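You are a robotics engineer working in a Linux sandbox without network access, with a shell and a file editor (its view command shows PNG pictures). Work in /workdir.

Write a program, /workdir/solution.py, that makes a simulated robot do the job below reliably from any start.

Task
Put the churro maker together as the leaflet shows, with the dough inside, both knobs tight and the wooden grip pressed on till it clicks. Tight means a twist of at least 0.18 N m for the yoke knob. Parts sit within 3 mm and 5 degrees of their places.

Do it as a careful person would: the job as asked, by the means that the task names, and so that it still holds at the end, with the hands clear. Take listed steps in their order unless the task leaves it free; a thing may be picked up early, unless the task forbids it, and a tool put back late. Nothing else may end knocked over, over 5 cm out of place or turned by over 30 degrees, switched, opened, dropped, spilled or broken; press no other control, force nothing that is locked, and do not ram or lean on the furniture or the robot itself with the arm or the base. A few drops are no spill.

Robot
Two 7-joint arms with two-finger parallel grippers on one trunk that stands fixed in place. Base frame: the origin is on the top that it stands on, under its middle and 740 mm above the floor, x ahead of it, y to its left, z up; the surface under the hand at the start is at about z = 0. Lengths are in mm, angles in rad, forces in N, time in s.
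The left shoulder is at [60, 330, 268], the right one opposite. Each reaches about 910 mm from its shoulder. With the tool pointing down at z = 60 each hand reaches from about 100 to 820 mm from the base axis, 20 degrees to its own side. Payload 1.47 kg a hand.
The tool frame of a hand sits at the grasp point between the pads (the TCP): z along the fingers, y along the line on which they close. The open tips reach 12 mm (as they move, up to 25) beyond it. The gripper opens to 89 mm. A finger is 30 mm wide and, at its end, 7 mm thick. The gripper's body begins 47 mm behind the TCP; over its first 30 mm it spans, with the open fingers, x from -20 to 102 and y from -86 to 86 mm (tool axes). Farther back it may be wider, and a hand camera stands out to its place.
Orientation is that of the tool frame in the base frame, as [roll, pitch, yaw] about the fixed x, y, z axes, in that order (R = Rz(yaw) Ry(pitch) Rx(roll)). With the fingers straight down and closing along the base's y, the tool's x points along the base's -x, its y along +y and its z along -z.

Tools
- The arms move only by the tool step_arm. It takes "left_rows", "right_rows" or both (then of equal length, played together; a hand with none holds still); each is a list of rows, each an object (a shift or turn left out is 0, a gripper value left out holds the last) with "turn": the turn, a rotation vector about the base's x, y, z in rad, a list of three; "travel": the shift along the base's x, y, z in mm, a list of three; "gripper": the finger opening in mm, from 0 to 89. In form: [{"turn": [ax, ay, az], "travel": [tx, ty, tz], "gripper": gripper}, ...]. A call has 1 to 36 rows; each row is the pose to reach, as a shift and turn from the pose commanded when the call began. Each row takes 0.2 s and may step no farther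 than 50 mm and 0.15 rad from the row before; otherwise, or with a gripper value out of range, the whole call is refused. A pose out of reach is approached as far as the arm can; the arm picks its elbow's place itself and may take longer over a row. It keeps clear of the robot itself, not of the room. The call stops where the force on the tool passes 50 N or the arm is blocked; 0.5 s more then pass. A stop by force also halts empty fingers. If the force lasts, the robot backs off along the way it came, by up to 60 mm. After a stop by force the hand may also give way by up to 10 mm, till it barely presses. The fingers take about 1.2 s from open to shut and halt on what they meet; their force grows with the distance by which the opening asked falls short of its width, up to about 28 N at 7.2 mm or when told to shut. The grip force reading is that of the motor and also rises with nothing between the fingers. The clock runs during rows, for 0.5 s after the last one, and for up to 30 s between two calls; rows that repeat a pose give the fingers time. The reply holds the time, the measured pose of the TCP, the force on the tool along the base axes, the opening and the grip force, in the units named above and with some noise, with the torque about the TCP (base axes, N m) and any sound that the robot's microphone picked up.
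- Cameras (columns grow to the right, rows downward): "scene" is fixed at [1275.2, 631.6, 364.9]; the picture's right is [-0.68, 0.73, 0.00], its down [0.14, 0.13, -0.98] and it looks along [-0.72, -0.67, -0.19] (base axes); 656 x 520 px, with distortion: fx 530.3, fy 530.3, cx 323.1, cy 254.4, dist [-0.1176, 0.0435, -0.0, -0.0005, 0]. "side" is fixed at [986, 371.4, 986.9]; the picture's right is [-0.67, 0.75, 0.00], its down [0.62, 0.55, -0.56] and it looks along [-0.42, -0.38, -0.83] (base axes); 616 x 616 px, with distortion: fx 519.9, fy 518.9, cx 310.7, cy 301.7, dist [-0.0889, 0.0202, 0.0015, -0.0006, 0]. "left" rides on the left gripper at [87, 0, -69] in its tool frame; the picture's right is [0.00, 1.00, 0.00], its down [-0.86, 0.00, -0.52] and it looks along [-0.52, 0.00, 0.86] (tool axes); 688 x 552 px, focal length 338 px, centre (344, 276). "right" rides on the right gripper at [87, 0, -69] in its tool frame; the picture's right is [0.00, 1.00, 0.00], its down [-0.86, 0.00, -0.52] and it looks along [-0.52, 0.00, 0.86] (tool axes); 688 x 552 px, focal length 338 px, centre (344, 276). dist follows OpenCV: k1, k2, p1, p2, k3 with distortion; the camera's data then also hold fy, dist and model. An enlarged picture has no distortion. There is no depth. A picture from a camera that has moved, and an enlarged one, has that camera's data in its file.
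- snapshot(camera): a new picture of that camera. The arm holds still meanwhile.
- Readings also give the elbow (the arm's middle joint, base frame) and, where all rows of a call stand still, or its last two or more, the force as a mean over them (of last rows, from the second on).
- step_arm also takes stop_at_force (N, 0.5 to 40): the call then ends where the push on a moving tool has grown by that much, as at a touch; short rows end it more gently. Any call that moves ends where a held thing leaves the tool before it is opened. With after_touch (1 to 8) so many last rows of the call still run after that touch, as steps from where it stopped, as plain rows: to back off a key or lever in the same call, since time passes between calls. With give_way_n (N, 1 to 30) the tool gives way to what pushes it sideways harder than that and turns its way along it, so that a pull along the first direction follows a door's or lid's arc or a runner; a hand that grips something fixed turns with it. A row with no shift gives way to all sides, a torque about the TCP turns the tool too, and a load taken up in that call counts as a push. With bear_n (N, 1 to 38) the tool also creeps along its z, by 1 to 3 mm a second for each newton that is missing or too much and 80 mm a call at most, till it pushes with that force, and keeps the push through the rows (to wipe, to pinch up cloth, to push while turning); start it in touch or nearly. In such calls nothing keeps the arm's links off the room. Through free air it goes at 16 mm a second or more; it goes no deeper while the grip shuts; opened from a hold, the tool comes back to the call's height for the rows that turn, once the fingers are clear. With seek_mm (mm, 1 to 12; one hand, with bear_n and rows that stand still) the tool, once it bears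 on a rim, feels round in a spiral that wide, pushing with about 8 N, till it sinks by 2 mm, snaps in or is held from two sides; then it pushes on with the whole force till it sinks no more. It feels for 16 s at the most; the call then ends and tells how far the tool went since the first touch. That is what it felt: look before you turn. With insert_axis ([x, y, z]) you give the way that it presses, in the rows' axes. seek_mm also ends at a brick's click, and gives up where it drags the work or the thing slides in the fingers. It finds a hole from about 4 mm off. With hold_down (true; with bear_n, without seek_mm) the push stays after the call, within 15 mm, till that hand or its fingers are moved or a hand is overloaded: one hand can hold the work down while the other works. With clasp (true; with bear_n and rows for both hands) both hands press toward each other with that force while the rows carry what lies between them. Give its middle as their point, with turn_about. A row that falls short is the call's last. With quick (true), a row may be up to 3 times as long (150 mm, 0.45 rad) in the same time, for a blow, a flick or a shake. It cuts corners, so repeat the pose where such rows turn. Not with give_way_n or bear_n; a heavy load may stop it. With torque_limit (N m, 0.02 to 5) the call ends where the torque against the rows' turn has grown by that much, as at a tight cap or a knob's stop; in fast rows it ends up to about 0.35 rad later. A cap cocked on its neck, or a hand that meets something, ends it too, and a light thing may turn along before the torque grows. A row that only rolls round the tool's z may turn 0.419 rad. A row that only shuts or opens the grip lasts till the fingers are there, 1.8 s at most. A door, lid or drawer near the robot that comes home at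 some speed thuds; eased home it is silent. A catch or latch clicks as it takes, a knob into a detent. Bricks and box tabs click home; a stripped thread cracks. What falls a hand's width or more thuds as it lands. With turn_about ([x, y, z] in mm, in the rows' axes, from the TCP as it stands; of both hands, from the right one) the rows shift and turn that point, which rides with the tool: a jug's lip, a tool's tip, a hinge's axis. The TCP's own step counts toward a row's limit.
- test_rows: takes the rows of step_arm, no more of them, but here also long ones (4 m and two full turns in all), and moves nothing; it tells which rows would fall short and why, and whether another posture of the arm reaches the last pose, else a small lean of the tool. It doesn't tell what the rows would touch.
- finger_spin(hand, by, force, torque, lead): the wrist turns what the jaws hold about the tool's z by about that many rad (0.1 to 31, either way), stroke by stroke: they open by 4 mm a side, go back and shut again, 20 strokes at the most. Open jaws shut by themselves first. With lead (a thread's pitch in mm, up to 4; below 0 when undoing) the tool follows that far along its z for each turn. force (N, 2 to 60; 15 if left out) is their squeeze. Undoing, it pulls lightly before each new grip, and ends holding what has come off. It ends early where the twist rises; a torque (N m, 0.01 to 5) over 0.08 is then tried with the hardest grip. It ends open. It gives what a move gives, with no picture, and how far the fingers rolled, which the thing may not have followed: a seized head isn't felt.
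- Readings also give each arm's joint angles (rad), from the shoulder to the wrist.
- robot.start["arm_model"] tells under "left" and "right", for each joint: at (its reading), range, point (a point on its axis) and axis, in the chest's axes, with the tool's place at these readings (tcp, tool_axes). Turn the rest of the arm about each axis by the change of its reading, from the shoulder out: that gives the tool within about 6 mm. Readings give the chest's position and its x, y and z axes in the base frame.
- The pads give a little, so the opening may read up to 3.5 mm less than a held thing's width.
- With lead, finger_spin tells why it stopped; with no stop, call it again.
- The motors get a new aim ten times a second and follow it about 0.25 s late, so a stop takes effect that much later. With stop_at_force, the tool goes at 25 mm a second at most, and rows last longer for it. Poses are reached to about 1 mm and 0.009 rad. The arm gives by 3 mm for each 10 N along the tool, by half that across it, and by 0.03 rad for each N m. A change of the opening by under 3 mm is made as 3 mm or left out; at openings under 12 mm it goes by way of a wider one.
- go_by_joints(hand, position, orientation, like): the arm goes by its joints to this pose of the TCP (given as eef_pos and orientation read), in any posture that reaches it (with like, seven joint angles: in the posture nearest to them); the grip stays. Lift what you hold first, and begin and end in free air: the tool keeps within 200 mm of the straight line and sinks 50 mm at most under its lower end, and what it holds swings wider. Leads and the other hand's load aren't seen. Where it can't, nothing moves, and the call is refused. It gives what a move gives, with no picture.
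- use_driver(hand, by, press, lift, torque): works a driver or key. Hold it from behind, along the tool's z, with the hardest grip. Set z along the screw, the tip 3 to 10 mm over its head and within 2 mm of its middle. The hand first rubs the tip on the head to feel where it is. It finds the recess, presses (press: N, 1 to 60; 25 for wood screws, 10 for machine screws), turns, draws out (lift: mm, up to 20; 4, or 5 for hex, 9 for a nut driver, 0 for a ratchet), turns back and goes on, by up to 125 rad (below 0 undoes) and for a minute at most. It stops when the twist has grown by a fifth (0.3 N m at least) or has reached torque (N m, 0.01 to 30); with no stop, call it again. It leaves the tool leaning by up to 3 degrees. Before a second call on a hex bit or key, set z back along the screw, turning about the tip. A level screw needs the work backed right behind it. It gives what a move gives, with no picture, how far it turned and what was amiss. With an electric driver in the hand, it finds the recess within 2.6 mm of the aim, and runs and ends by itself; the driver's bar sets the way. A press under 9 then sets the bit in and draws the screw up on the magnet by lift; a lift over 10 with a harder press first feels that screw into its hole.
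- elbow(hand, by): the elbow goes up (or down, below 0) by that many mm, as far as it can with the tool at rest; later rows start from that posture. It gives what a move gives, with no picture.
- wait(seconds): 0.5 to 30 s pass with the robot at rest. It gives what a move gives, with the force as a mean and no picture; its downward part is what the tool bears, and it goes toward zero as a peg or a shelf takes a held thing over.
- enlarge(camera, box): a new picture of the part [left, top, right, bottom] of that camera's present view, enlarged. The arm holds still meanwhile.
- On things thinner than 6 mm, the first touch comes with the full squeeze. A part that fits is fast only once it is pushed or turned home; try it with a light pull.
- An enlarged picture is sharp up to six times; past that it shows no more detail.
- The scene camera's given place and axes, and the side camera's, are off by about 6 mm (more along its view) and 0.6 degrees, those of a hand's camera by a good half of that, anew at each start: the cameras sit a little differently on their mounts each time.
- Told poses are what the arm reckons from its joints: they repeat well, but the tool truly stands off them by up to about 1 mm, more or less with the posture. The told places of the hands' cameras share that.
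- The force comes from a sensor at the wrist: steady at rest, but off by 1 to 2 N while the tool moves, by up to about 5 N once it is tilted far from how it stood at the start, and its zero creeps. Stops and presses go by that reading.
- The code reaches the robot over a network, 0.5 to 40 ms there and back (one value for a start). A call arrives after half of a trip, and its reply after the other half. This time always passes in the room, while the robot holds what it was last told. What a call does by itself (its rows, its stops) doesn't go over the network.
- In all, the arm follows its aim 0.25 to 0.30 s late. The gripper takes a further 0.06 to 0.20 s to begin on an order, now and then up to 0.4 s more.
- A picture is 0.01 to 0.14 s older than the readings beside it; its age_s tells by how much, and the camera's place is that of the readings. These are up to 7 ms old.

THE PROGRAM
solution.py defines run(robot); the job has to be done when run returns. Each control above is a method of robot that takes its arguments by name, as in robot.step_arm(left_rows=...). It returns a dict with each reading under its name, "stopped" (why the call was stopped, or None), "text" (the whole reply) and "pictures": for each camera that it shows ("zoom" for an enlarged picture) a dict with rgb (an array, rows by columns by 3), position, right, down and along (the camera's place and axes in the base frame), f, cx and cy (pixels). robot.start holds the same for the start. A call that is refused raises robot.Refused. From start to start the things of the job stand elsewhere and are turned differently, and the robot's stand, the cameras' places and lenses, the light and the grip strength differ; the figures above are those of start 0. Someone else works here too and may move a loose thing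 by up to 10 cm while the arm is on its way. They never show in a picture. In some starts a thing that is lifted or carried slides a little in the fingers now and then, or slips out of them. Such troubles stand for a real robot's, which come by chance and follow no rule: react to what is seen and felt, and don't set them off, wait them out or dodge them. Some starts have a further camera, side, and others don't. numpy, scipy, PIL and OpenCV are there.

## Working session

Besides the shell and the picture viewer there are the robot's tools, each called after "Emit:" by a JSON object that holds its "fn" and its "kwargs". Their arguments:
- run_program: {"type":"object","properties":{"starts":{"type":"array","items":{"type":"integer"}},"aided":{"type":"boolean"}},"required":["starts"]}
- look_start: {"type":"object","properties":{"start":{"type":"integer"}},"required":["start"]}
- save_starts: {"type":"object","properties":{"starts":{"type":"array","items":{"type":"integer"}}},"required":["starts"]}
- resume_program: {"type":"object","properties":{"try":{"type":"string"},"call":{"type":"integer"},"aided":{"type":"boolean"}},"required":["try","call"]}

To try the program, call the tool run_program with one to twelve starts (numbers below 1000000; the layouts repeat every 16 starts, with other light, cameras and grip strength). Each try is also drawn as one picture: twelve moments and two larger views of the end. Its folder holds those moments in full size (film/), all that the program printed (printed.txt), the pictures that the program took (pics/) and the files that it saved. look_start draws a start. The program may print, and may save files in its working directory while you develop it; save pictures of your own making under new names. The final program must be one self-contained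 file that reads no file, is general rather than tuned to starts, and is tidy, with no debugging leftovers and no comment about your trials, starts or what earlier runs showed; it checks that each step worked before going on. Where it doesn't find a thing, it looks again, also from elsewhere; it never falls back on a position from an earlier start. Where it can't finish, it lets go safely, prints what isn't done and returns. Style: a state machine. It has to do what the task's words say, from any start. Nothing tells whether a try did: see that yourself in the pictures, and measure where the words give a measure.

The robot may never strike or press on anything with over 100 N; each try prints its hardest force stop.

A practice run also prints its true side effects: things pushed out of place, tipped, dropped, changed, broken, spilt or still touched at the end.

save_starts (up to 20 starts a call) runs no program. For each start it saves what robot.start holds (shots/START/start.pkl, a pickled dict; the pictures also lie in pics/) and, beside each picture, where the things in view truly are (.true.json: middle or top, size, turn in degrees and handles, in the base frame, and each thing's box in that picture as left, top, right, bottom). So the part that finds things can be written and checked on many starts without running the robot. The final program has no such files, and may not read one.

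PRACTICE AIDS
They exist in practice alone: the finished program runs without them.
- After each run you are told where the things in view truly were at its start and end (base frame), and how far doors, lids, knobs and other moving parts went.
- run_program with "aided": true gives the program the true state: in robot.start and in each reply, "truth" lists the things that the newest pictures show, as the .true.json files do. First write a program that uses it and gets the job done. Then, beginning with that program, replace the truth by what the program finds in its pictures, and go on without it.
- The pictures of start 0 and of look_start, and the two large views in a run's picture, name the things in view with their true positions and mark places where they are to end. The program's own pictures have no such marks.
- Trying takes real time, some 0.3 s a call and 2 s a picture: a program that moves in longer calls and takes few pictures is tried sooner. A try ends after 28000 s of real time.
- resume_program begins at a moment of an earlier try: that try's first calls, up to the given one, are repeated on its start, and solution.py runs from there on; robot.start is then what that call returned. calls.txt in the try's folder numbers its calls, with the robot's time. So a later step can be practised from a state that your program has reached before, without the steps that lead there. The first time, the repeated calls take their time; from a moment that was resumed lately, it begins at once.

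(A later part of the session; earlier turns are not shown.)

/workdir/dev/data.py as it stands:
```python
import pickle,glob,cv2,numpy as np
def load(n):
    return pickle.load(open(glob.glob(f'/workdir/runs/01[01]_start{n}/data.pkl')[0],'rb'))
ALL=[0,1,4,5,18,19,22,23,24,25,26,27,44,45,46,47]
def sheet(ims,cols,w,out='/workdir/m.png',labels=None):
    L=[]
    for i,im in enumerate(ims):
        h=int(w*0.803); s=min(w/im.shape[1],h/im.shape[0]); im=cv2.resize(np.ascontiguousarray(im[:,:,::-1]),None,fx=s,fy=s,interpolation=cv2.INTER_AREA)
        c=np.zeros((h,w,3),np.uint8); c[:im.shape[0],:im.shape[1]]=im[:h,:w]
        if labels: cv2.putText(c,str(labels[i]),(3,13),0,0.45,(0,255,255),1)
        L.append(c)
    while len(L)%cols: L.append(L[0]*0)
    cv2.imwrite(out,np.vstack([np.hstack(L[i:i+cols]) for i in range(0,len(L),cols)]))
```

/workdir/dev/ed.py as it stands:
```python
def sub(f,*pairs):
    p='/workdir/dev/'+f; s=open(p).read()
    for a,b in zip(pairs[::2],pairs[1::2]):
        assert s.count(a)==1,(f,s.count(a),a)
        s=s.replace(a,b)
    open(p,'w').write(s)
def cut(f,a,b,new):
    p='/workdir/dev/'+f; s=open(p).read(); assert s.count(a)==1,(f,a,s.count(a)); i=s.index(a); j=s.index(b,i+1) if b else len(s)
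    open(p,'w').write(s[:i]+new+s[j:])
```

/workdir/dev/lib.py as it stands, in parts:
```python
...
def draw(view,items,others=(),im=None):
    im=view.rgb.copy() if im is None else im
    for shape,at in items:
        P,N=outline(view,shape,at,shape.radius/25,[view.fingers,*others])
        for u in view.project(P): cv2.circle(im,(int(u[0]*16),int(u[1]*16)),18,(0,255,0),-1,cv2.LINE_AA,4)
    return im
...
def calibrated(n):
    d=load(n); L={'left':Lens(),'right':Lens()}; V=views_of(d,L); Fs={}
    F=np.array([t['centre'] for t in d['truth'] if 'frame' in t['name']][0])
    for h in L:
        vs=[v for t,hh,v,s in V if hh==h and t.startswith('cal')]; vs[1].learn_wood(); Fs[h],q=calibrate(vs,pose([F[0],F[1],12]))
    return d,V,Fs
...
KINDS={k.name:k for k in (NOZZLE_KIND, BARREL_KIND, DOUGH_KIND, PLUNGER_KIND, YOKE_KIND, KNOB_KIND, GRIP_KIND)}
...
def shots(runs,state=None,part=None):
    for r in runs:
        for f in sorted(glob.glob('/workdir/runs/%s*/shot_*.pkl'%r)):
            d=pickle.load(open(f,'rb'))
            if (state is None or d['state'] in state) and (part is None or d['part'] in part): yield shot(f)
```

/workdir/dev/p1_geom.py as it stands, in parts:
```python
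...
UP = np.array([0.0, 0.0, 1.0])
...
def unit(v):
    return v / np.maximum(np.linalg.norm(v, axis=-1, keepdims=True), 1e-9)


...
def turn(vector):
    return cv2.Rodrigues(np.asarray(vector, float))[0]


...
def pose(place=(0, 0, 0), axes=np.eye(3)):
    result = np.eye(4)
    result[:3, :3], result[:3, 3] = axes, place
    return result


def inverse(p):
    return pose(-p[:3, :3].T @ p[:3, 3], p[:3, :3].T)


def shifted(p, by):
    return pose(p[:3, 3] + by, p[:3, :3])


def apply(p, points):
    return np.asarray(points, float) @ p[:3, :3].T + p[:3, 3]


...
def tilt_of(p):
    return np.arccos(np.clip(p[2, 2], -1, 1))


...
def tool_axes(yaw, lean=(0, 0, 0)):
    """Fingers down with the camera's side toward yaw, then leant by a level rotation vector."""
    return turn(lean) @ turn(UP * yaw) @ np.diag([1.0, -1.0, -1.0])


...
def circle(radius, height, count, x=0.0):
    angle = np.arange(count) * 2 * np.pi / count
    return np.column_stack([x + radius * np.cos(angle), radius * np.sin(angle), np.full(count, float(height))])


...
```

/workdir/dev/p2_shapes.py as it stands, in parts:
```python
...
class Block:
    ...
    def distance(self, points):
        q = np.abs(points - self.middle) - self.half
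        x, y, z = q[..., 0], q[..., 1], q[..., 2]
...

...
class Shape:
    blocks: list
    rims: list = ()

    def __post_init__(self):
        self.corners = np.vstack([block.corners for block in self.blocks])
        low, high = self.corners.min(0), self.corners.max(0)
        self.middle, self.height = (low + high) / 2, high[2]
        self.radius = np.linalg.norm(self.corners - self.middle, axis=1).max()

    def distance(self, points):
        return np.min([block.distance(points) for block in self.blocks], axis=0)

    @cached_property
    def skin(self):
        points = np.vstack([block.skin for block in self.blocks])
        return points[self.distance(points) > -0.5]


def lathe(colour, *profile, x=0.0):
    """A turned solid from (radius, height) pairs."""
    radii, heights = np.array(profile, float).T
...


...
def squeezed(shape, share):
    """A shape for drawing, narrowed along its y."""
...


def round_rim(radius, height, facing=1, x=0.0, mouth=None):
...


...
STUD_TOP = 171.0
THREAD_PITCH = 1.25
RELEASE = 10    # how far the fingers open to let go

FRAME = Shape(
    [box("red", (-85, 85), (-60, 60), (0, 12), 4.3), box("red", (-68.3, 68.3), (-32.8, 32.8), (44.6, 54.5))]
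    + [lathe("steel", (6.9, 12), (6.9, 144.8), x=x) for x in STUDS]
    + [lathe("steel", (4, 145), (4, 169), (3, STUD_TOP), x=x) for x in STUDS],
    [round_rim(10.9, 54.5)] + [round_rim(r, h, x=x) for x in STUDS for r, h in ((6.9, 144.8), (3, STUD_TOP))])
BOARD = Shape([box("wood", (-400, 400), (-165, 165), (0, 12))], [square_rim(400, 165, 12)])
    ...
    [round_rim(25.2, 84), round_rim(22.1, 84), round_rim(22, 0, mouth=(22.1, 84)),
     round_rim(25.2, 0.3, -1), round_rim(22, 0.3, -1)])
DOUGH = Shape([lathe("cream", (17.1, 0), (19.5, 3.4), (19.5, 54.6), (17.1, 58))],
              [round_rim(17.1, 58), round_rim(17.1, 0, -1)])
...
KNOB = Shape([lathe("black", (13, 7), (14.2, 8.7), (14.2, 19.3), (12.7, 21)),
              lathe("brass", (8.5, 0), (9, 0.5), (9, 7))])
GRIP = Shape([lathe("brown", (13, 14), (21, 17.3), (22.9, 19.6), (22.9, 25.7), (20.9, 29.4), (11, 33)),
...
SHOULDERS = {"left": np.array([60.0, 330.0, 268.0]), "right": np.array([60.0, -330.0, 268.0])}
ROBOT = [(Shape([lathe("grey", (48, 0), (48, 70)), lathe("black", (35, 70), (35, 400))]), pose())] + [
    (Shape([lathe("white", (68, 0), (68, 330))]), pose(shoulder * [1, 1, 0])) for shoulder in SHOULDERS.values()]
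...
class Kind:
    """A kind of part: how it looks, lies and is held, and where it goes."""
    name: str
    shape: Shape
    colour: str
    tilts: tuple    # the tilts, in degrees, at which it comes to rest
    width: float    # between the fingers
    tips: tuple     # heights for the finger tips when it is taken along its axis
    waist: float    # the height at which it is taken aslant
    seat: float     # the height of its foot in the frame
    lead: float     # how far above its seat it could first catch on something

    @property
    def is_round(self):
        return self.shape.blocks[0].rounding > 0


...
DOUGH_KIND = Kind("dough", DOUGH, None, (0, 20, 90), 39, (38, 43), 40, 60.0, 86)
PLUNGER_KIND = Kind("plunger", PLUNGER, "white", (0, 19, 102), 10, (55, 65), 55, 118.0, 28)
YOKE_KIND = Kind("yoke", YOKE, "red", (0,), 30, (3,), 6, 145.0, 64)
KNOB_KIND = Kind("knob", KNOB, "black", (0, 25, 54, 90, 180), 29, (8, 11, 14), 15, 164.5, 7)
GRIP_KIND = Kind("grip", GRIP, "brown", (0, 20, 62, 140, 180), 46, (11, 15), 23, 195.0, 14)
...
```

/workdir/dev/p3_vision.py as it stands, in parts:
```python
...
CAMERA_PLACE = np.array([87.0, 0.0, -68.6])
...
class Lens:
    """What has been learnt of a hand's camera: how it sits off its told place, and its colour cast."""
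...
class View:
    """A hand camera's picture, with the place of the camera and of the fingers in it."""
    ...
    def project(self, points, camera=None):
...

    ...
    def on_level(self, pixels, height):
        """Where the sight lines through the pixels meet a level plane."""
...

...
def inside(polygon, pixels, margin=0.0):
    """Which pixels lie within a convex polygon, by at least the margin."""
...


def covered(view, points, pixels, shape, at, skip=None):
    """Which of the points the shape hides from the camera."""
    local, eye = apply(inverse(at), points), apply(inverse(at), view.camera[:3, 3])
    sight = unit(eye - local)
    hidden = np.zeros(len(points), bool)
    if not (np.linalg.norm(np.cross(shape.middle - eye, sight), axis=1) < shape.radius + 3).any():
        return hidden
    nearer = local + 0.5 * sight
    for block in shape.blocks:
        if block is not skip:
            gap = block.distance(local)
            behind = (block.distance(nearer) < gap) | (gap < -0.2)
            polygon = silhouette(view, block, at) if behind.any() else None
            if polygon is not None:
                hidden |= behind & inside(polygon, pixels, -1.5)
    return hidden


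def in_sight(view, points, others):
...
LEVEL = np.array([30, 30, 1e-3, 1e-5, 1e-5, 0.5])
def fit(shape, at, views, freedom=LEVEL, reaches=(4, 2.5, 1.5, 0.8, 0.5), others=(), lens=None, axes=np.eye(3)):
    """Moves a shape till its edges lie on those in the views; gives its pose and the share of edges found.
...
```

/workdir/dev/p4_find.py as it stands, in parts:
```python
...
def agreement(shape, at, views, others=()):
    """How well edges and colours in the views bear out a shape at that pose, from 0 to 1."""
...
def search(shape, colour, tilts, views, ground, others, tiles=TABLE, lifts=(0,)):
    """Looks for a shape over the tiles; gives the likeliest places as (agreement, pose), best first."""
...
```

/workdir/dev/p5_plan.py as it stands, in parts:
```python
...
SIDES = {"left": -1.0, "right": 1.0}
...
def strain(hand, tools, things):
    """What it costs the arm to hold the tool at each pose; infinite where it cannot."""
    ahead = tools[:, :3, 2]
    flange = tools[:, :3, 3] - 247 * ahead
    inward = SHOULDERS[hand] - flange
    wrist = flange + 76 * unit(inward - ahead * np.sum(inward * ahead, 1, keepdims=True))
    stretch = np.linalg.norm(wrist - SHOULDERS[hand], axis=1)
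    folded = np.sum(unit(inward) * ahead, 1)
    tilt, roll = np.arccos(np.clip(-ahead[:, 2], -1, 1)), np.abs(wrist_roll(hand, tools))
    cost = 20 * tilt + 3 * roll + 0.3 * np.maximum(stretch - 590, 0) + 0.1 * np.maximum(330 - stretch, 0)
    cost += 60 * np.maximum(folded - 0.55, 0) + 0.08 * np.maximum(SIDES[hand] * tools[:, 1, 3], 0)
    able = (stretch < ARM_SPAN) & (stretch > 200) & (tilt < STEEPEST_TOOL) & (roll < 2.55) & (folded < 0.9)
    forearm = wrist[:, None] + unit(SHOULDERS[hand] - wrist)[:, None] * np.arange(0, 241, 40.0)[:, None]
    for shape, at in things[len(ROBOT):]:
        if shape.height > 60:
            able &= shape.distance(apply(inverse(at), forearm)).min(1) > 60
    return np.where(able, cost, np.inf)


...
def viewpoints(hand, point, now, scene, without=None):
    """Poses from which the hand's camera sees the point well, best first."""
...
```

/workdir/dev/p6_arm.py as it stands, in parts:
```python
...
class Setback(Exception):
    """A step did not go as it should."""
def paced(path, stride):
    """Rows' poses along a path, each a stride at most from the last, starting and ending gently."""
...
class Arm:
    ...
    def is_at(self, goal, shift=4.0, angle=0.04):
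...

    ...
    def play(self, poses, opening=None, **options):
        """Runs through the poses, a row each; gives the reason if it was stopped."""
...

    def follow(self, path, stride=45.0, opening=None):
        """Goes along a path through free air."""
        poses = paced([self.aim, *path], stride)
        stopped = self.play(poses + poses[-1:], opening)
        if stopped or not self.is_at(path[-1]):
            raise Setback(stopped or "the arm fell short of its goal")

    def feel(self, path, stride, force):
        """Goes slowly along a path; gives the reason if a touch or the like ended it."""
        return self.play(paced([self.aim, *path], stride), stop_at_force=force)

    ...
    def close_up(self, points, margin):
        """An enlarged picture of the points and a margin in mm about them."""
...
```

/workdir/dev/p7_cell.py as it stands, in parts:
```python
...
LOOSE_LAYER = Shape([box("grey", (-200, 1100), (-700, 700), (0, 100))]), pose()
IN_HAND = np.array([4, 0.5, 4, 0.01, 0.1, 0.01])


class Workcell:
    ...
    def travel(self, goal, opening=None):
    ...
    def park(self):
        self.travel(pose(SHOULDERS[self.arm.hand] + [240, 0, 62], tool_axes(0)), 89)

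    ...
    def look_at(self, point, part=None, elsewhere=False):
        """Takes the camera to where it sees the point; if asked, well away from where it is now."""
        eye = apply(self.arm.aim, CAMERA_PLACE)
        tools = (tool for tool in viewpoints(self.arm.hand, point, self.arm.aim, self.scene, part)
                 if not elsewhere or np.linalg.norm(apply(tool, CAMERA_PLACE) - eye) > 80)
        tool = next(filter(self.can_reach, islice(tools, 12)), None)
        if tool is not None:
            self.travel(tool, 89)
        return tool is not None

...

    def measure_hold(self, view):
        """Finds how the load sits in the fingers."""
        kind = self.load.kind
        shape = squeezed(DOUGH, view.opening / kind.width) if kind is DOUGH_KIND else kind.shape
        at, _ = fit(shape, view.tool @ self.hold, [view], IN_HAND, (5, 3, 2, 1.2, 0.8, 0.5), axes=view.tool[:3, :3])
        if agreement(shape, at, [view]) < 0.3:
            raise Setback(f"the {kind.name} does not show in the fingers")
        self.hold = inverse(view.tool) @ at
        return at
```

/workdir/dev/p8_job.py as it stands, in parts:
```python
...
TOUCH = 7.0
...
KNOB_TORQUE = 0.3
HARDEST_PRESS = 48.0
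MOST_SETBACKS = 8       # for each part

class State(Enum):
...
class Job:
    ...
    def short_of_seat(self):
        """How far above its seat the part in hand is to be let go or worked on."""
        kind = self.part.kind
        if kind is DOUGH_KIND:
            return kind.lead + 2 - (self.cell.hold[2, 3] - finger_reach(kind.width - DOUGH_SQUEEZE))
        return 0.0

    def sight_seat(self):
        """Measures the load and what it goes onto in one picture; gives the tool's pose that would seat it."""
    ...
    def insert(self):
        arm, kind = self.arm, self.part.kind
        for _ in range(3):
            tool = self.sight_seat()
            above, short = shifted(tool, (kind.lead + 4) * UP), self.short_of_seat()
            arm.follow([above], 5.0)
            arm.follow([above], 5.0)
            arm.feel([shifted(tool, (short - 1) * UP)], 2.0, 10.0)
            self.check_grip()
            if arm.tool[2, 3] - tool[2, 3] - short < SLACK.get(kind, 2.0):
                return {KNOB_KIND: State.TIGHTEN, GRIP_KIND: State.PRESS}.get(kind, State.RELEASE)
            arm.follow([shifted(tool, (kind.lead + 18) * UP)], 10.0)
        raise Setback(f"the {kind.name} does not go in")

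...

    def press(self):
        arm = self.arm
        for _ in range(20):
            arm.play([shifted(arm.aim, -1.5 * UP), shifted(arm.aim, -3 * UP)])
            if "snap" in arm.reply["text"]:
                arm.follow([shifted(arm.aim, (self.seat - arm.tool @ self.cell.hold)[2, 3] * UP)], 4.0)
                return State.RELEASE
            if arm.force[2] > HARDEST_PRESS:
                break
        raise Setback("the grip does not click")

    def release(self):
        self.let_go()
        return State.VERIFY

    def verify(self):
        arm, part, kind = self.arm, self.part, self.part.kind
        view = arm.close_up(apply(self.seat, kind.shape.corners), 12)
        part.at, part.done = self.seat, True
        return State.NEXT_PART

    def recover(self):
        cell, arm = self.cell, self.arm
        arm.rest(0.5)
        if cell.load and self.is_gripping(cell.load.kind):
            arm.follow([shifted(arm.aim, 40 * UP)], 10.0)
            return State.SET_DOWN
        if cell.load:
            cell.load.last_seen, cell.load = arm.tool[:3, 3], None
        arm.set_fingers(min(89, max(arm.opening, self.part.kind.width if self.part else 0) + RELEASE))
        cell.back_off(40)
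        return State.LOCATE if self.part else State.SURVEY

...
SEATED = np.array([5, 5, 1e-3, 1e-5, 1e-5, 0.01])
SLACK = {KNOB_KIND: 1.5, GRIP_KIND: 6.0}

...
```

View /workdir/m.png

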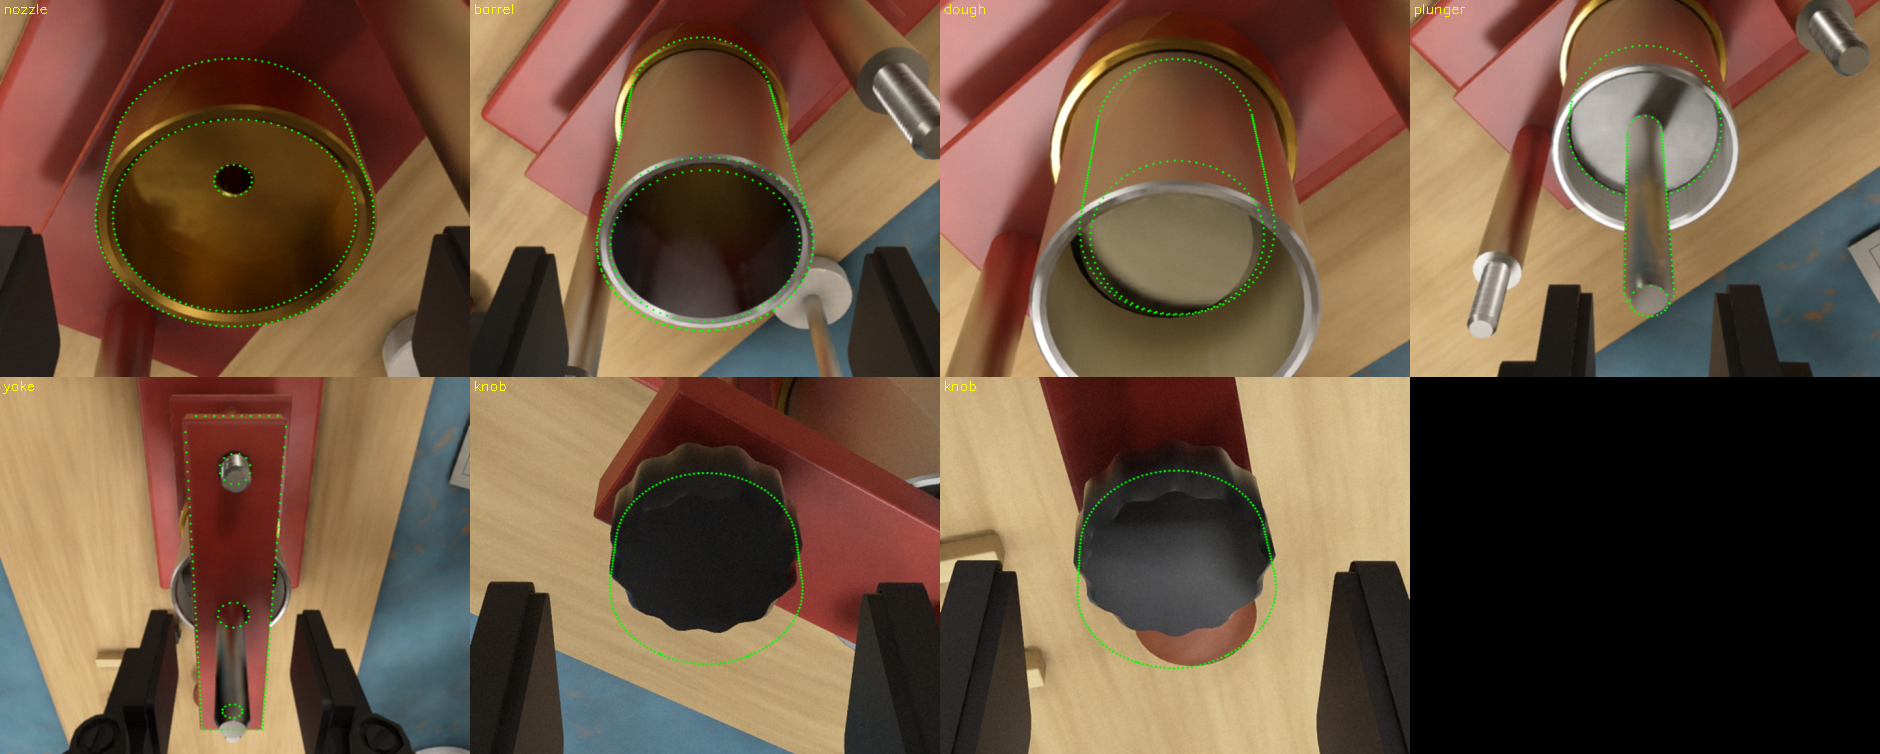

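```bash
cd /workdir/dev; cat > t_knob2.py <<'E'
from lib import *
import lib,time,sys
np.set_printoptions(precision=1,suppress=True,linewidth=200)
try: C=pickle.load(open('/tmp/knobs.pkl','rb'))
except Exception:
    C=[]
    for n in ALL:
        d,V,Fs=calibrated(n)
        for i,(t,h,v,s) in enumerate(V):
            if t=='look yoke knob':
                vs=[x[2] for x in V[i:i+3]]; c=vs[1].on_level(vs[1].size/2,20)
                tr=min([x for x in d['truth'] if x['name']=='yoke knob'],key=lambda x:np.linalg.norm(np.array(x['centre'])-c))
                C.append((n,[(x[3]['pic'],x[2].lens.offset,x[2].lens.wood,x[2].tool) for x in V[i:i+3]],Fs[h],tr))
    pickle.dump(C,open('/tmp/knobs.pkl','wb'))
def views(c):
    out=[]
    for pic,off,wood,tool in c[1]:
        L=Lens(); L.offset,L.wood=off,wood; out.append(View(pic,L,tool,89))
    return out
M={'now':KNOB,
'rim':Shape(KNOB.blocks,[round_rim(13.0,21)]),
'b':Shape([lathe("black",(13.9,7.3),(13.9,19.8),(13,21)),KNOB.blocks[1]],[round_rim(13.0,21)]),
'c':Shape([lathe("black",(13.9,7.3),(13.9,19.8),(13,21)),KNOB.blocks[1]]),
}
if __name__=='__main__':
  for name in sys.argv[1:]:
    S=M[name]; L=[]
    for c in C[::2]+[c for c in C if c[3]['tilt']]:
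        vs=views(c); F=c[2]; B=shifted(F,[0,30,-12]); ground=lambda P: 12.0*(BOARD.distance(apply(inverse(B),P*[1,1,0]+UP*6))<0)
        r=search(S,'black',KNOB_KIND.tilts,vs,ground,[(FRAME,F)]+ROBOT,np.array([c[3]['centre']])+[3,-2,0])
        ok=lambda at: abs(np.degrees(tilt_of(at))-c[3]['tilt'])<10
        L.append((max([s for s,at in r if ok(at)]+[0]),max([s for s,at in r if not ok(at)]+[0])))
    L=np.array(L); print(name,'true',(L[:,0]*100).round().astype(int),'\n   margin',((L[:,0]-L[:,1])*100).round().astype(int),flush=True)
E
(OMP_NUM_THREADS=1 python t_knob2.py now rim b c)
```

```text
now true [71 75 71 73 67 66 62 62 63 64 72 67 68 71 70 61 72 73] 
   margin [ 4  8  8 28  4  0  1 -1  1 -1  7  1  3  6  5  1 22 28]
rim true [72 75 69 73 61 67 64 63 66 67 71 68 71 70 71 62 72 73] 
   margin [14 17 15 33  3 11 10  9 13 12 15 14 18 12 16 11 31 33]
b true [71 74 68 74 60 68 65 62 67 68 69 68 72 69 70 61 71 74] 
   margin [12 16 13 33  1 13 10  9 15 13 14 13 18 10 15 11 28 33]
c true [69 73 70 74 66 67 62 61 63 64 69 66 69 70 68 57 71 74] 
   margin [ 5  7  9 33  5  3  4 -1  3  0  3  0  6  5  4 -2 24 33]
```

```bash
cd /workdir/dev; python - <<'E'
from ed import *
sub('p2_shapes.py','''              lathe("brass", (8.5, 0), (9, 0.5), (9, 7))])''','''              lathe("brass", (8.5, 0), (9, 0.5), (9, 7))], [round_rim(13, 21)])''',
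'''    rims: list = ()
''','''    rims: list = ()
    mouth: np.ndarray = None    # of a hollow shape: the edge through which its inside shows
''','''     round_rim(25.2, 0.3, -1), round_rim(22, 0.3, -1)])''','''     round_rim(25.2, 0.3, -1), round_rim(22, 0.3, -1)], circle(22.1, 84, 48))''',
'''    lead: float     # how far above its seat it could first catch on something
''','''    lead: float     # how far above its seat it could first catch on something
''','(8, 11, 14), 15, 164.5, 7)','(8, 11, 14), 15, 157.0, 14.5)',
'''THREAD_PITCH = 1.25
''','''THREAD_PITCH = 1.25
THREAD_LENGTH = 7.7     # how far a knob has to be screwed down once it has slid onto its stud
''')
sub('p3_vision.py','''                hidden |= behind & inside(polygon, pixels, -1.5)
''','''                hidden |= behind & inside(polygon, pixels, -1.5)
    if shape.mouth is not None and eye[2] > shape.height:
        hidden &= ~(inside(view.project(apply(at, shape.mouth)), pixels, 2) & (shape.distance(local) < 0))
''')
sub('p5_plan.py','''cost += 60 * np.maximum(folded - 0.55, 0) + 0.08 * np.maximum(SIDES[hand] * tools[:, 1, 3], 0)''',
'''cost += 60 * np.maximum(folded - 0.55, 0) + 0.08 * np.maximum(SIDES[hand] * flange[:, 1], 0)''')
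cut('p6_arm.py','    def follow(','    def feel(','''    def follow(self, path, stride=45.0, opening=None):
        """Goes along a path through free air."""
        poses = paced([self.aim, *path], stride)
        stopped = self.play(poses + poses[-1:], opening)
        if not stopped and not self.is_at(path[-1]) and self.is_at(path[-1], 15.0, 0.15):
            stopped = self.play(paced([self.aim, path[-1]], 5.0))
        if stopped or not self.is_at(path[-1]):
            raise Setback(stopped or "the arm fell short of its goal")

''')
sub('p7_cell.py','''        self.travel(pose(SHOULDERS[self.arm.hand] + [240, 0, 62], tool_axes(0)), 89)''','''        outward = -SIDES[self.arm.hand] * 0.85
        self.travel(pose(SHOULDERS[self.arm.hand] + turn(UP * outward) @ [270, 0, 62], tool_axes(outward)), 89)''',
'''        eye = apply(self.arm.aim, CAMERA_PLACE)
        tools = (tool for tool in viewpoints(self.arm.hand, point, self.arm.aim, self.scene, part)
                 if not elsewhere or np.linalg.norm(apply(tool, CAMERA_PLACE) - eye) > 80)
''','''        def sight(tool):
            return unit(point - apply(tool, CAMERA_PLACE))

        tools = (tool for tool in viewpoints(self.arm.hand, point, self.arm.aim, self.scene, part)
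                 if not elsewhere or sight(tool) @ sight(self.arm.aim) < np.cos(0.5))
''','''IN_HAND = np.array([4, 0.5, 4, 0.01, 0.1, 0.01])
''','''# How a part may have moved in the fingers, in the tool's axes: only along them, or every way that the pads allow.
ALONG_FINGERS = np.array([1e-3, 0.5, 4, 1e-5, 1e-5, 0.01])
BETWEEN_PADS = np.array([4, 0.5, 4, 1e-5, 0.1, 0.01])
''')
cut('p7_cell.py','    def measure_hold(',None,'''    def measure_hold(self, view):
        """Finds how the load sits in the fingers; gives its pose."""
        kind = self.load.kind
        shape = squeezed(DOUGH, view.opening / kind.width) if kind is DOUGH_KIND else kind.shape
        found = []
        for sag in (0, 4, 8, 12, 16, 20, -4, -8):
            for freedom, doubt in ((ALONG_FINGERS, 0.0), (BETWEEN_PADS, 0.07)):
                at, _ = fit(shape, shifted(view.tool @ self.hold, -sag * UP), [view], freedom,
                            (4, 3, 2, 1.2, 0.8, 0.5), axes=view.tool[:3, :3])
                found.append((agreement(shape, at, [view]) - doubt, at))
            score, at = max(found, key=lambda item: item[0])
            if score > 0.65:
                break
        if score < 0.35:
            raise Setback(f"the {kind.name} does not show in the fingers")
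        self.hold = inverse(view.tool) @ at
        return at
''')
sub('p8_job.py','''        return 0.0

''','''        return THREAD_LENGTH if kind is KNOB_KIND else 0.0

''','''            arm.feel([shifted(tool, (short - 1) * UP)], 2.0, 10.0)
''','''            arm.feel([shifted(tool, (short - OVERSHOOT.get(kind, 8.0)) * UP)], 2.0, TOUCH)
''','''SLACK = {KNOB_KIND: 1.5, GRIP_KIND: 6.0}''','''SLACK = {KNOB_KIND: 2.5, GRIP_KIND: 5.0}
OVERSHOOT = {DOUGH_KIND: 0.0, PLUNGER_KIND: 2.0, GRIP_KIND: 2.0}
IN_PLACE = np.array([1, 1, 3, 1e-5, 1e-5, 0.01])''','SLACK.get(kind, 2.0)','SLACK.get(kind, 3.0)')
cut('p8_job.py','    def press(','    def release(','''    def press(self):
        arm, depth, clicked = self.arm, 0.0, False
        while not clicked and depth < DEEPEST_PRESS and arm.force[2] < HARDEST_PRESS:
            stopped = arm.play([shifted(arm.aim, -1.5 * UP), shifted(arm.aim, -3 * UP)])
            depth, clicked = 0.0 if stopped else depth + 3, "snap" in arm.reply["text"]
            if stopped:
                break
        arm.play(paced([arm.aim, shifted(arm.aim, (depth + 1) * UP)], 4.0))
        if not clicked:
            raise Setback("the grip does not click")
        return State.RELEASE

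''')
cut('p8_job.py','    def verify(','    def recover(','''    def verify(self):
        arm, part, kind = self.arm, self.part, self.part.kind
        view = arm.close_up(apply(self.seat, kind.shape.corners), 12)
        others = [(FRAME, arm.frame)] + [other.thing for other in self.parts if other.done]
        at, _ = fit(kind.shape, self.seat, [view], LEVEL, (3, 2, 1.2, 0.8), others)
        off = np.linalg.norm(at[:3, 3] - self.seat[:3, 3])
        if agreement(kind.shape, at, [view], others) < 0.35 or off > (4.5 if kind is DOUGH_KIND else 2.5):
            part.at = None
            raise Setback(f"the {kind.name} is not seen in its place")
        part.at, part.done = at, True
        return State.NEXT_PART

''')
sub('p8_job.py','HARDEST_PRESS = 48.0\n','HARDEST_PRESS = 45.0\nDEEPEST_PRESS = 60.0\n','IN_PLACE = np.array([1, 1, 3, 1e-5, 1e-5, 0.01])','')
E
./build.sh; cat > t_ver.py <<'E'
from lib import *
import sys
np.set_printoptions(precision=1,suppress=True,linewidth=200)
S=list(shots(sys.argv[1:],['verify'])); ims=[]
for d in S:
    k=KINDS[d['part']]; v=d['view']; seat=d['seat'].copy(); seat[2,3]=12+k.seat
    others=[(FRAME,d['frame'])]+[(KINDS[n].shape,at) for n,at,done in d['parts'] if done]
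    at,q=fit(k.shape,seat,[v],LEVEL,(3,2,1.2,.8),others)
    print(k.name,at[:3,3]-seat[:3,3],'%.2f'%agreement(k.shape,at,[v],others)); ims.append(draw(v,[(k.shape,at)],others))
sheet(ims[:16],4,470)
E
python t_ver.py 017_start28
```

```text
1673 ../solution.py
nozzle [-0.1 -0.2  0. ] 0.88
barrel [1.1 0.4 0. ] 0.92
dough [-2.1  0.8 -0. ] 0.92
plunger [0.2 0.3 0. ] 0.80
yoke [0.6 0.5 0. ] 0.82
knob [0.6 0.1 0. ] 0.71
knob [ 0.1 -0.5  0. ] 0.74
```

```bash
cd /workdir; ls; ls dev; wc -l dev/p*.py dev/dbg.py
```

```text
__pycache__
dev
m.png
m2.png
ov.py
ov2.py
ov_left.png
ov_right.png
ov_scene.png
ov_side.png
pics
runs
shots
solution.py
start0
base0.py
build.sh
collect.py
data.py
dbg.py
dims.py
ed.py
fits.py
lib.py
mont.py
p1_geom.py
p2_shapes.py
p3_vision.py
p4_find.py
p5_plan.py
p6_arm.py
p7_cell.py
p8_job.py
parts.py
rect.py
t.py
t_bias.py
t_cal.py
t_col.py
t_dim.py
t_dim2.py
t_find.py
t_frame.py
t_knob.py
t_knob2.py
t_meas.py
t_parts.py
t_plan.py
t_ver.py
x.py
   89 dev/p1_geom.py
  179 dev/p2_shapes.py
  267 dev/p3_vision.py
  203 dev/p4_find.py
  301 dev/p5_plan.py
  109 dev/p6_arm.py
  189 dev/p7_cell.py
  262 dev/p8_job.py
   11 dev/parts.py
   74 dev/dbg.py
 1684 total
```

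```bash
cd /workdir/dev; cat p8_job.py
```

```text
# ---------------------------------------------------------------- the job

TOUCH = 7.0
DOUGH_SQUEEZE = 5.5     # mm; the dough then bears half the force that would dent it
KNOB_TORQUE = 0.3
HARDEST_PRESS = 45.0
DEEPEST_PRESS = 60.0
MOST_SETBACKS = 8       # for each part


class State(Enum):
    SURVEY = auto()
    NEXT_PART = auto()
    LOCATE = auto()
    GRASP = auto()
    SET_DOWN = auto()
    CARRY = auto()
    INSERT = auto()
    TIGHTEN = auto()
    PRESS = auto()
    RELEASE = auto()
    VERIFY = auto()
    RECOVER = auto()
    GIVE_UP = auto()
    FINISH = auto()
    END = auto()


class Job:
    """The state machine. Each state is the method of its name, which gives the next state."""

    def __init__(self, robot):
        self.robot = robot
        self.parts = [Part(NOZZLE_KIND), Part(BARREL_KIND), Part(DOUGH_KIND), Part(PLUNGER_KIND), Part(YOKE_KIND),
                      Part(KNOB_KIND, STUDS[0]), Part(KNOB_KIND, STUDS[1]), Part(GRIP_KIND)]
        self.cell = Workcell(robot, self.parts)
        self.scene = self.cell.scene
        self.part = self.taken = self.seat = None
        self.setbacks = 0

    @property
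    def arm(self):
        return self.cell.arm

    def run(self):
        state = State.SURVEY
        while state is not State.END:
            try:
                state = getattr(self, state.name.lower())()
            except (Setback, self.robot.Refused) as trouble:
                print(f"{state.name}: {trouble}")
                self.setbacks += 1
                if state in (State.GIVE_UP, State.FINISH):
                    state = State.END
                else:
                    state = State.RECOVER if self.setbacks < MOST_SETBACKS else State.GIVE_UP
        missing = [part.kind.name for part in self.parts if not part.done]
        print("Not done: " + ", ".join(missing) if missing else "The churro maker is put together.")

    def survey(self):
        self.cell.survey()
        return State.NEXT_PART

    def next_part(self):
        self.part = next((part for part in self.parts if not part.done), None)
        self.setbacks = 0
        return State.LOCATE if self.part else State.FINISH

    def locate(self):
        cell, part = self.cell, self.part
        for _ in range(6):
            if part.at is None:
                cell.hunt(part)
            cell.use(cell.best_hand(part))
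            if cell.pinpoint(part) and cell.best_hand(part) == self.arm.hand:
                return State.GRASP
        raise Setback(f"the {part.kind.name} is not where it seemed to be")

    def grasp(self):
        cell, arm, part, kind = self.cell, self.arm, self.part, self.part.kind
        options = islice(grasps(arm.hand, part, self.scene), 12)
        grasp = next((grasp for grasp in options if cell.can_reach(grasp.before, grasp.tool)), None)
        if grasp is None:
            raise Setback(f"there is no way to take the {kind.name}")
        cell.travel(grasp.before, grasp.opening)
        view, others = arm.close_up(apply(part.at, kind.shape.corners), 12), self.scene.things(without=part)
        at, _ = fit(kind.shape, part.at, [view], LEVEL, (3, 2, 1.2, 0.8), others)
        if agreement(kind.shape, at, [view], others) < 0.3:
            raise Setback(f"the {kind.name} is no longer where it was")
        tool = shifted(grasp.tool, apply(at, kind.shape.middle) - part.middle)
        part.at = at
        arm.follow([tool @ pose((10 - grasp.run_up) * UP)], 10.0)
        if arm.feel([tool], 4.0, TOUCH) and not arm.is_at(tool, 2.0):
            raise Setback(f"the fingers met something on their way to the {kind.name}")
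        self.close_on(kind)
        cell.load, cell.hold, self.taken = part, gripped(kind, inverse(arm.tool) @ at), grasp
        part.at, part.ruled_out = None, []
        arm.follow([shifted(arm.aim, 30 * UP)], 10.0)
        self.check_grip()
        return State.CARRY if grasp.hold.rest is None else State.SET_DOWN

    def close_on(self, kind):
        if kind is DOUGH_KIND:
            self.arm.set_fingers(kind.width)
            self.arm.set_fingers(kind.width - DOUGH_SQUEEZE)
        else:
            self.arm.set_fingers(0)
        if not self.is_gripping(kind):
            raise Setback(f"the fingers did not close on the {kind.name}")

    def is_gripping(self, kind):
        return -6 < self.arm.opening - kind.width < 2.5 and self.arm.squeeze > (1.0 if kind is DOUGH_KIND else 8.0)

    def check_grip(self):
        if not self.is_gripping(self.part.kind):
            raise Setback(f"the {self.part.kind.name} has slipped out")

    def set_down(self):
        """Puts the load on a free spot of the board, from where it can be taken in a better way."""
        cell, arm, part, kind = self.cell, self.arm, self.part, self.part.kind
        rest = self.taken.hold.rest or 0.0
        cell.measure_hold(arm.close_up(apply(arm.tool @ cell.hold, kind.shape.corners), 10))
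        tools = stagings(arm.hand, part, cell.hold, rest, arm.aim[:3, 3], self.scene)
        tool = next((tool for tool in islice(tools, 12) if cell.can_reach(shifted(tool, 30 * UP), tool)), None)
        if tool is None:
            raise Setback(f"there is no room to set the {kind.name} down")
        cell.travel(shifted(tool, 30 * UP))
        self.check_grip()
        goal = tool @ cell.hold
        cell.measure_hold(arm.close_up(apply(arm.tool @ cell.hold, kind.shape.corners), 10))
        tool = placed_like(goal, cell.hold, tool)
        arm.follow([shifted(tool, 10 * UP)], 10.0)
        arm.feel([shifted(tool, -0.5 * UP)], 1.5, 4.0)
        self.let_go()
        return State.LOCATE

    def let_go(self):
        cell, arm, part = self.cell, self.arm, self.part
        part.at = arm.tool @ cell.hold
        part.last_seen = part.middle
        arm.set_fingers(min(89, part.kind.width + RELEASE))
        cell.load = None
        cell.back_off(run_up(part.kind, cell.hold))

    def carry(self):
        cell, arm, part, kind = self.cell, self.arm, self.part, self.part.kind
        self.seat = arm.frame @ pose([part.stud, 0, kind.seat])
        goal, rise = shifted(self.seat, self.short_of_seat() * UP), kind.lead + 18 - self.short_of_seat()
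        tools = placings(arm.hand, goal, cell.hold, kind, self.scene.things(), rise)
        tool = next((tool for tool in islice(tools, 12) if cell.can_reach(shifted(tool, rise * UP), tool)), None)
        if tool is None:
            raise Setback(f"there is no way to put the {kind.name} in")
        cell.travel(shifted(tool, rise * UP))
        self.check_grip()
        return State.INSERT

    def short_of_seat(self):
        """How far above its seat the part in hand is to be let go or worked on."""
        kind = self.part.kind
        if kind is DOUGH_KIND:
            return kind.lead + 2 - (self.cell.hold[2, 3] - finger_reach(kind.width - DOUGH_SQUEEZE))
        return THREAD_LENGTH if kind is KNOB_KIND else 0.0

    def sight_seat(self):
        """Measures the load and what it goes onto in one picture; gives the tool's pose that would seat it."""
        cell, arm, part, kind = self.cell, self.arm, self.part, self.part.kind
        mates = {BARREL_KIND: NOZZLE_KIND, DOUGH_KIND: BARREL_KIND, PLUNGER_KIND: BARREL_KIND, GRIP_KIND: PLUNGER_KIND}
        mate = next((other for other in self.parts if other.kind is mates.get(kind)), None)
        shape, at = (FRAME, arm.frame) if mate is None else (mate.kind.shape, arm.frame @ pose(mate.kind.seat * UP))
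        mouth = apply(self.seat, circle(25 if mate else 60, kind.lead, 8))
        view = arm.close_up(np.vstack([apply(arm.tool @ cell.hold, kind.shape.corners), mouth]), 10)
        held = cell.measure_hold(view)
        others = [(kind.shape, held)] + [other.thing for other in self.parts if other.done and other is not mate]
        found, _ = fit(shape, at, [view], SEATED, (3, 2, 1.2, 0.8, 0.5), others)
        if agreement(shape, found, [view], others) < 0.3:
            raise Setback(f"the place for the {kind.name} does not show")
        self.seat = pose([*(found @ pose([part.stud, 0, 0]))[:2, 3], self.seat[2, 3]], arm.frame[:3, :3])
        return placed_like(self.seat, cell.hold, arm.aim, kind.is_round)

    def insert(self):
        arm, kind = self.arm, self.part.kind
        for _ in range(3):
            tool = self.sight_seat()
            above, short = shifted(tool, (kind.lead + 4) * UP), self.short_of_seat()
            arm.follow([above], 5.0)
            arm.follow([above], 5.0)
            arm.feel([shifted(tool, (short - OVERSHOOT.get(kind, 8.0)) * UP)], 2.0, TOUCH)
            self.check_grip()
            if arm.tool[2, 3] - tool[2, 3] - short < SLACK.get(kind, 3.0):
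                return {KNOB_KIND: State.TIGHTEN, GRIP_KIND: State.PRESS}.get(kind, State.RELEASE)
            arm.follow([shifted(tool, (kind.lead + 18) * UP)], 10.0)
        raise Setback(f"the {kind.name} does not go in")

    def tighten(self):
        arm = self.arm
        for _ in range(6):
            stopped = arm.read(self.robot.finger_spin(hand=arm.hand, by=31, lead=THREAD_PITCH, torque=KNOB_TORQUE))
            if stopped and "twist" in stopped:
                return State.RELEASE
            if stopped:
                raise Setback(stopped)
        raise Setback("the knob turns without getting tight")

    def press(self):
        arm, depth, clicked = self.arm, 0.0, False
        while not clicked and depth < DEEPEST_PRESS and arm.force[2] < HARDEST_PRESS:
            stopped = arm.play([shifted(arm.aim, -1.5 * UP), shifted(arm.aim, -3 * UP)])
            depth, clicked = 0.0 if stopped else depth + 3, "snap" in arm.reply["text"]
            if stopped:
                break
        arm.play(paced([arm.aim, shifted(arm.aim, (depth + 1) * UP)], 4.0))
        if not clicked:
            raise Setback("the grip does not click")
        return State.RELEASE

    def release(self):
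        self.let_go()
        return State.VERIFY

    def verify(self):
        arm, part, kind = self.arm, self.part, self.part.kind
        view = arm.close_up(apply(self.seat, kind.shape.corners), 12)
        others = [(FRAME, arm.frame)] + [other.thing for other in self.parts if other.done]
        at, _ = fit(kind.shape, self.seat, [view], LEVEL, (3, 2, 1.2, 0.8), others)
        off = np.linalg.norm(at[:3, 3] - self.seat[:3, 3])
        if agreement(kind.shape, at, [view], others) < 0.35 or off > (4.5 if kind is DOUGH_KIND else 2.5):
            part.at = None
            raise Setback(f"the {kind.name} is not seen in its place")
        part.at, part.done = at, True
        return State.NEXT_PART

    def recover(self):
        cell, arm = self.cell, self.arm
        arm.rest(0.5)
        if cell.load and self.is_gripping(cell.load.kind):
            arm.follow([shifted(arm.aim, 40 * UP)], 10.0)
            return State.SET_DOWN
        if cell.load:
            cell.load.last_seen, cell.load = arm.tool[:3, 3], None
        arm.set_fingers(min(89, max(arm.opening, self.part.kind.width if self.part else 0) + RELEASE))
        cell.back_off(40)
        return State.LOCATE if self.part else State.SURVEY

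    def give_up(self):
        self.cell.park()
        return State.END

    def finish(self):
        self.cell.park()
        return State.END


SEATED = np.array([5, 5, 1e-3, 1e-5, 1e-5, 0.01])
SLACK = {KNOB_KIND: 2.5, GRIP_KIND: 5.0}
OVERSHOOT = {DOUGH_KIND: 0.0, PLUNGER_KIND: 2.0, GRIP_KIND: 2.0}



def run(robot):
    Job(robot).run()
```

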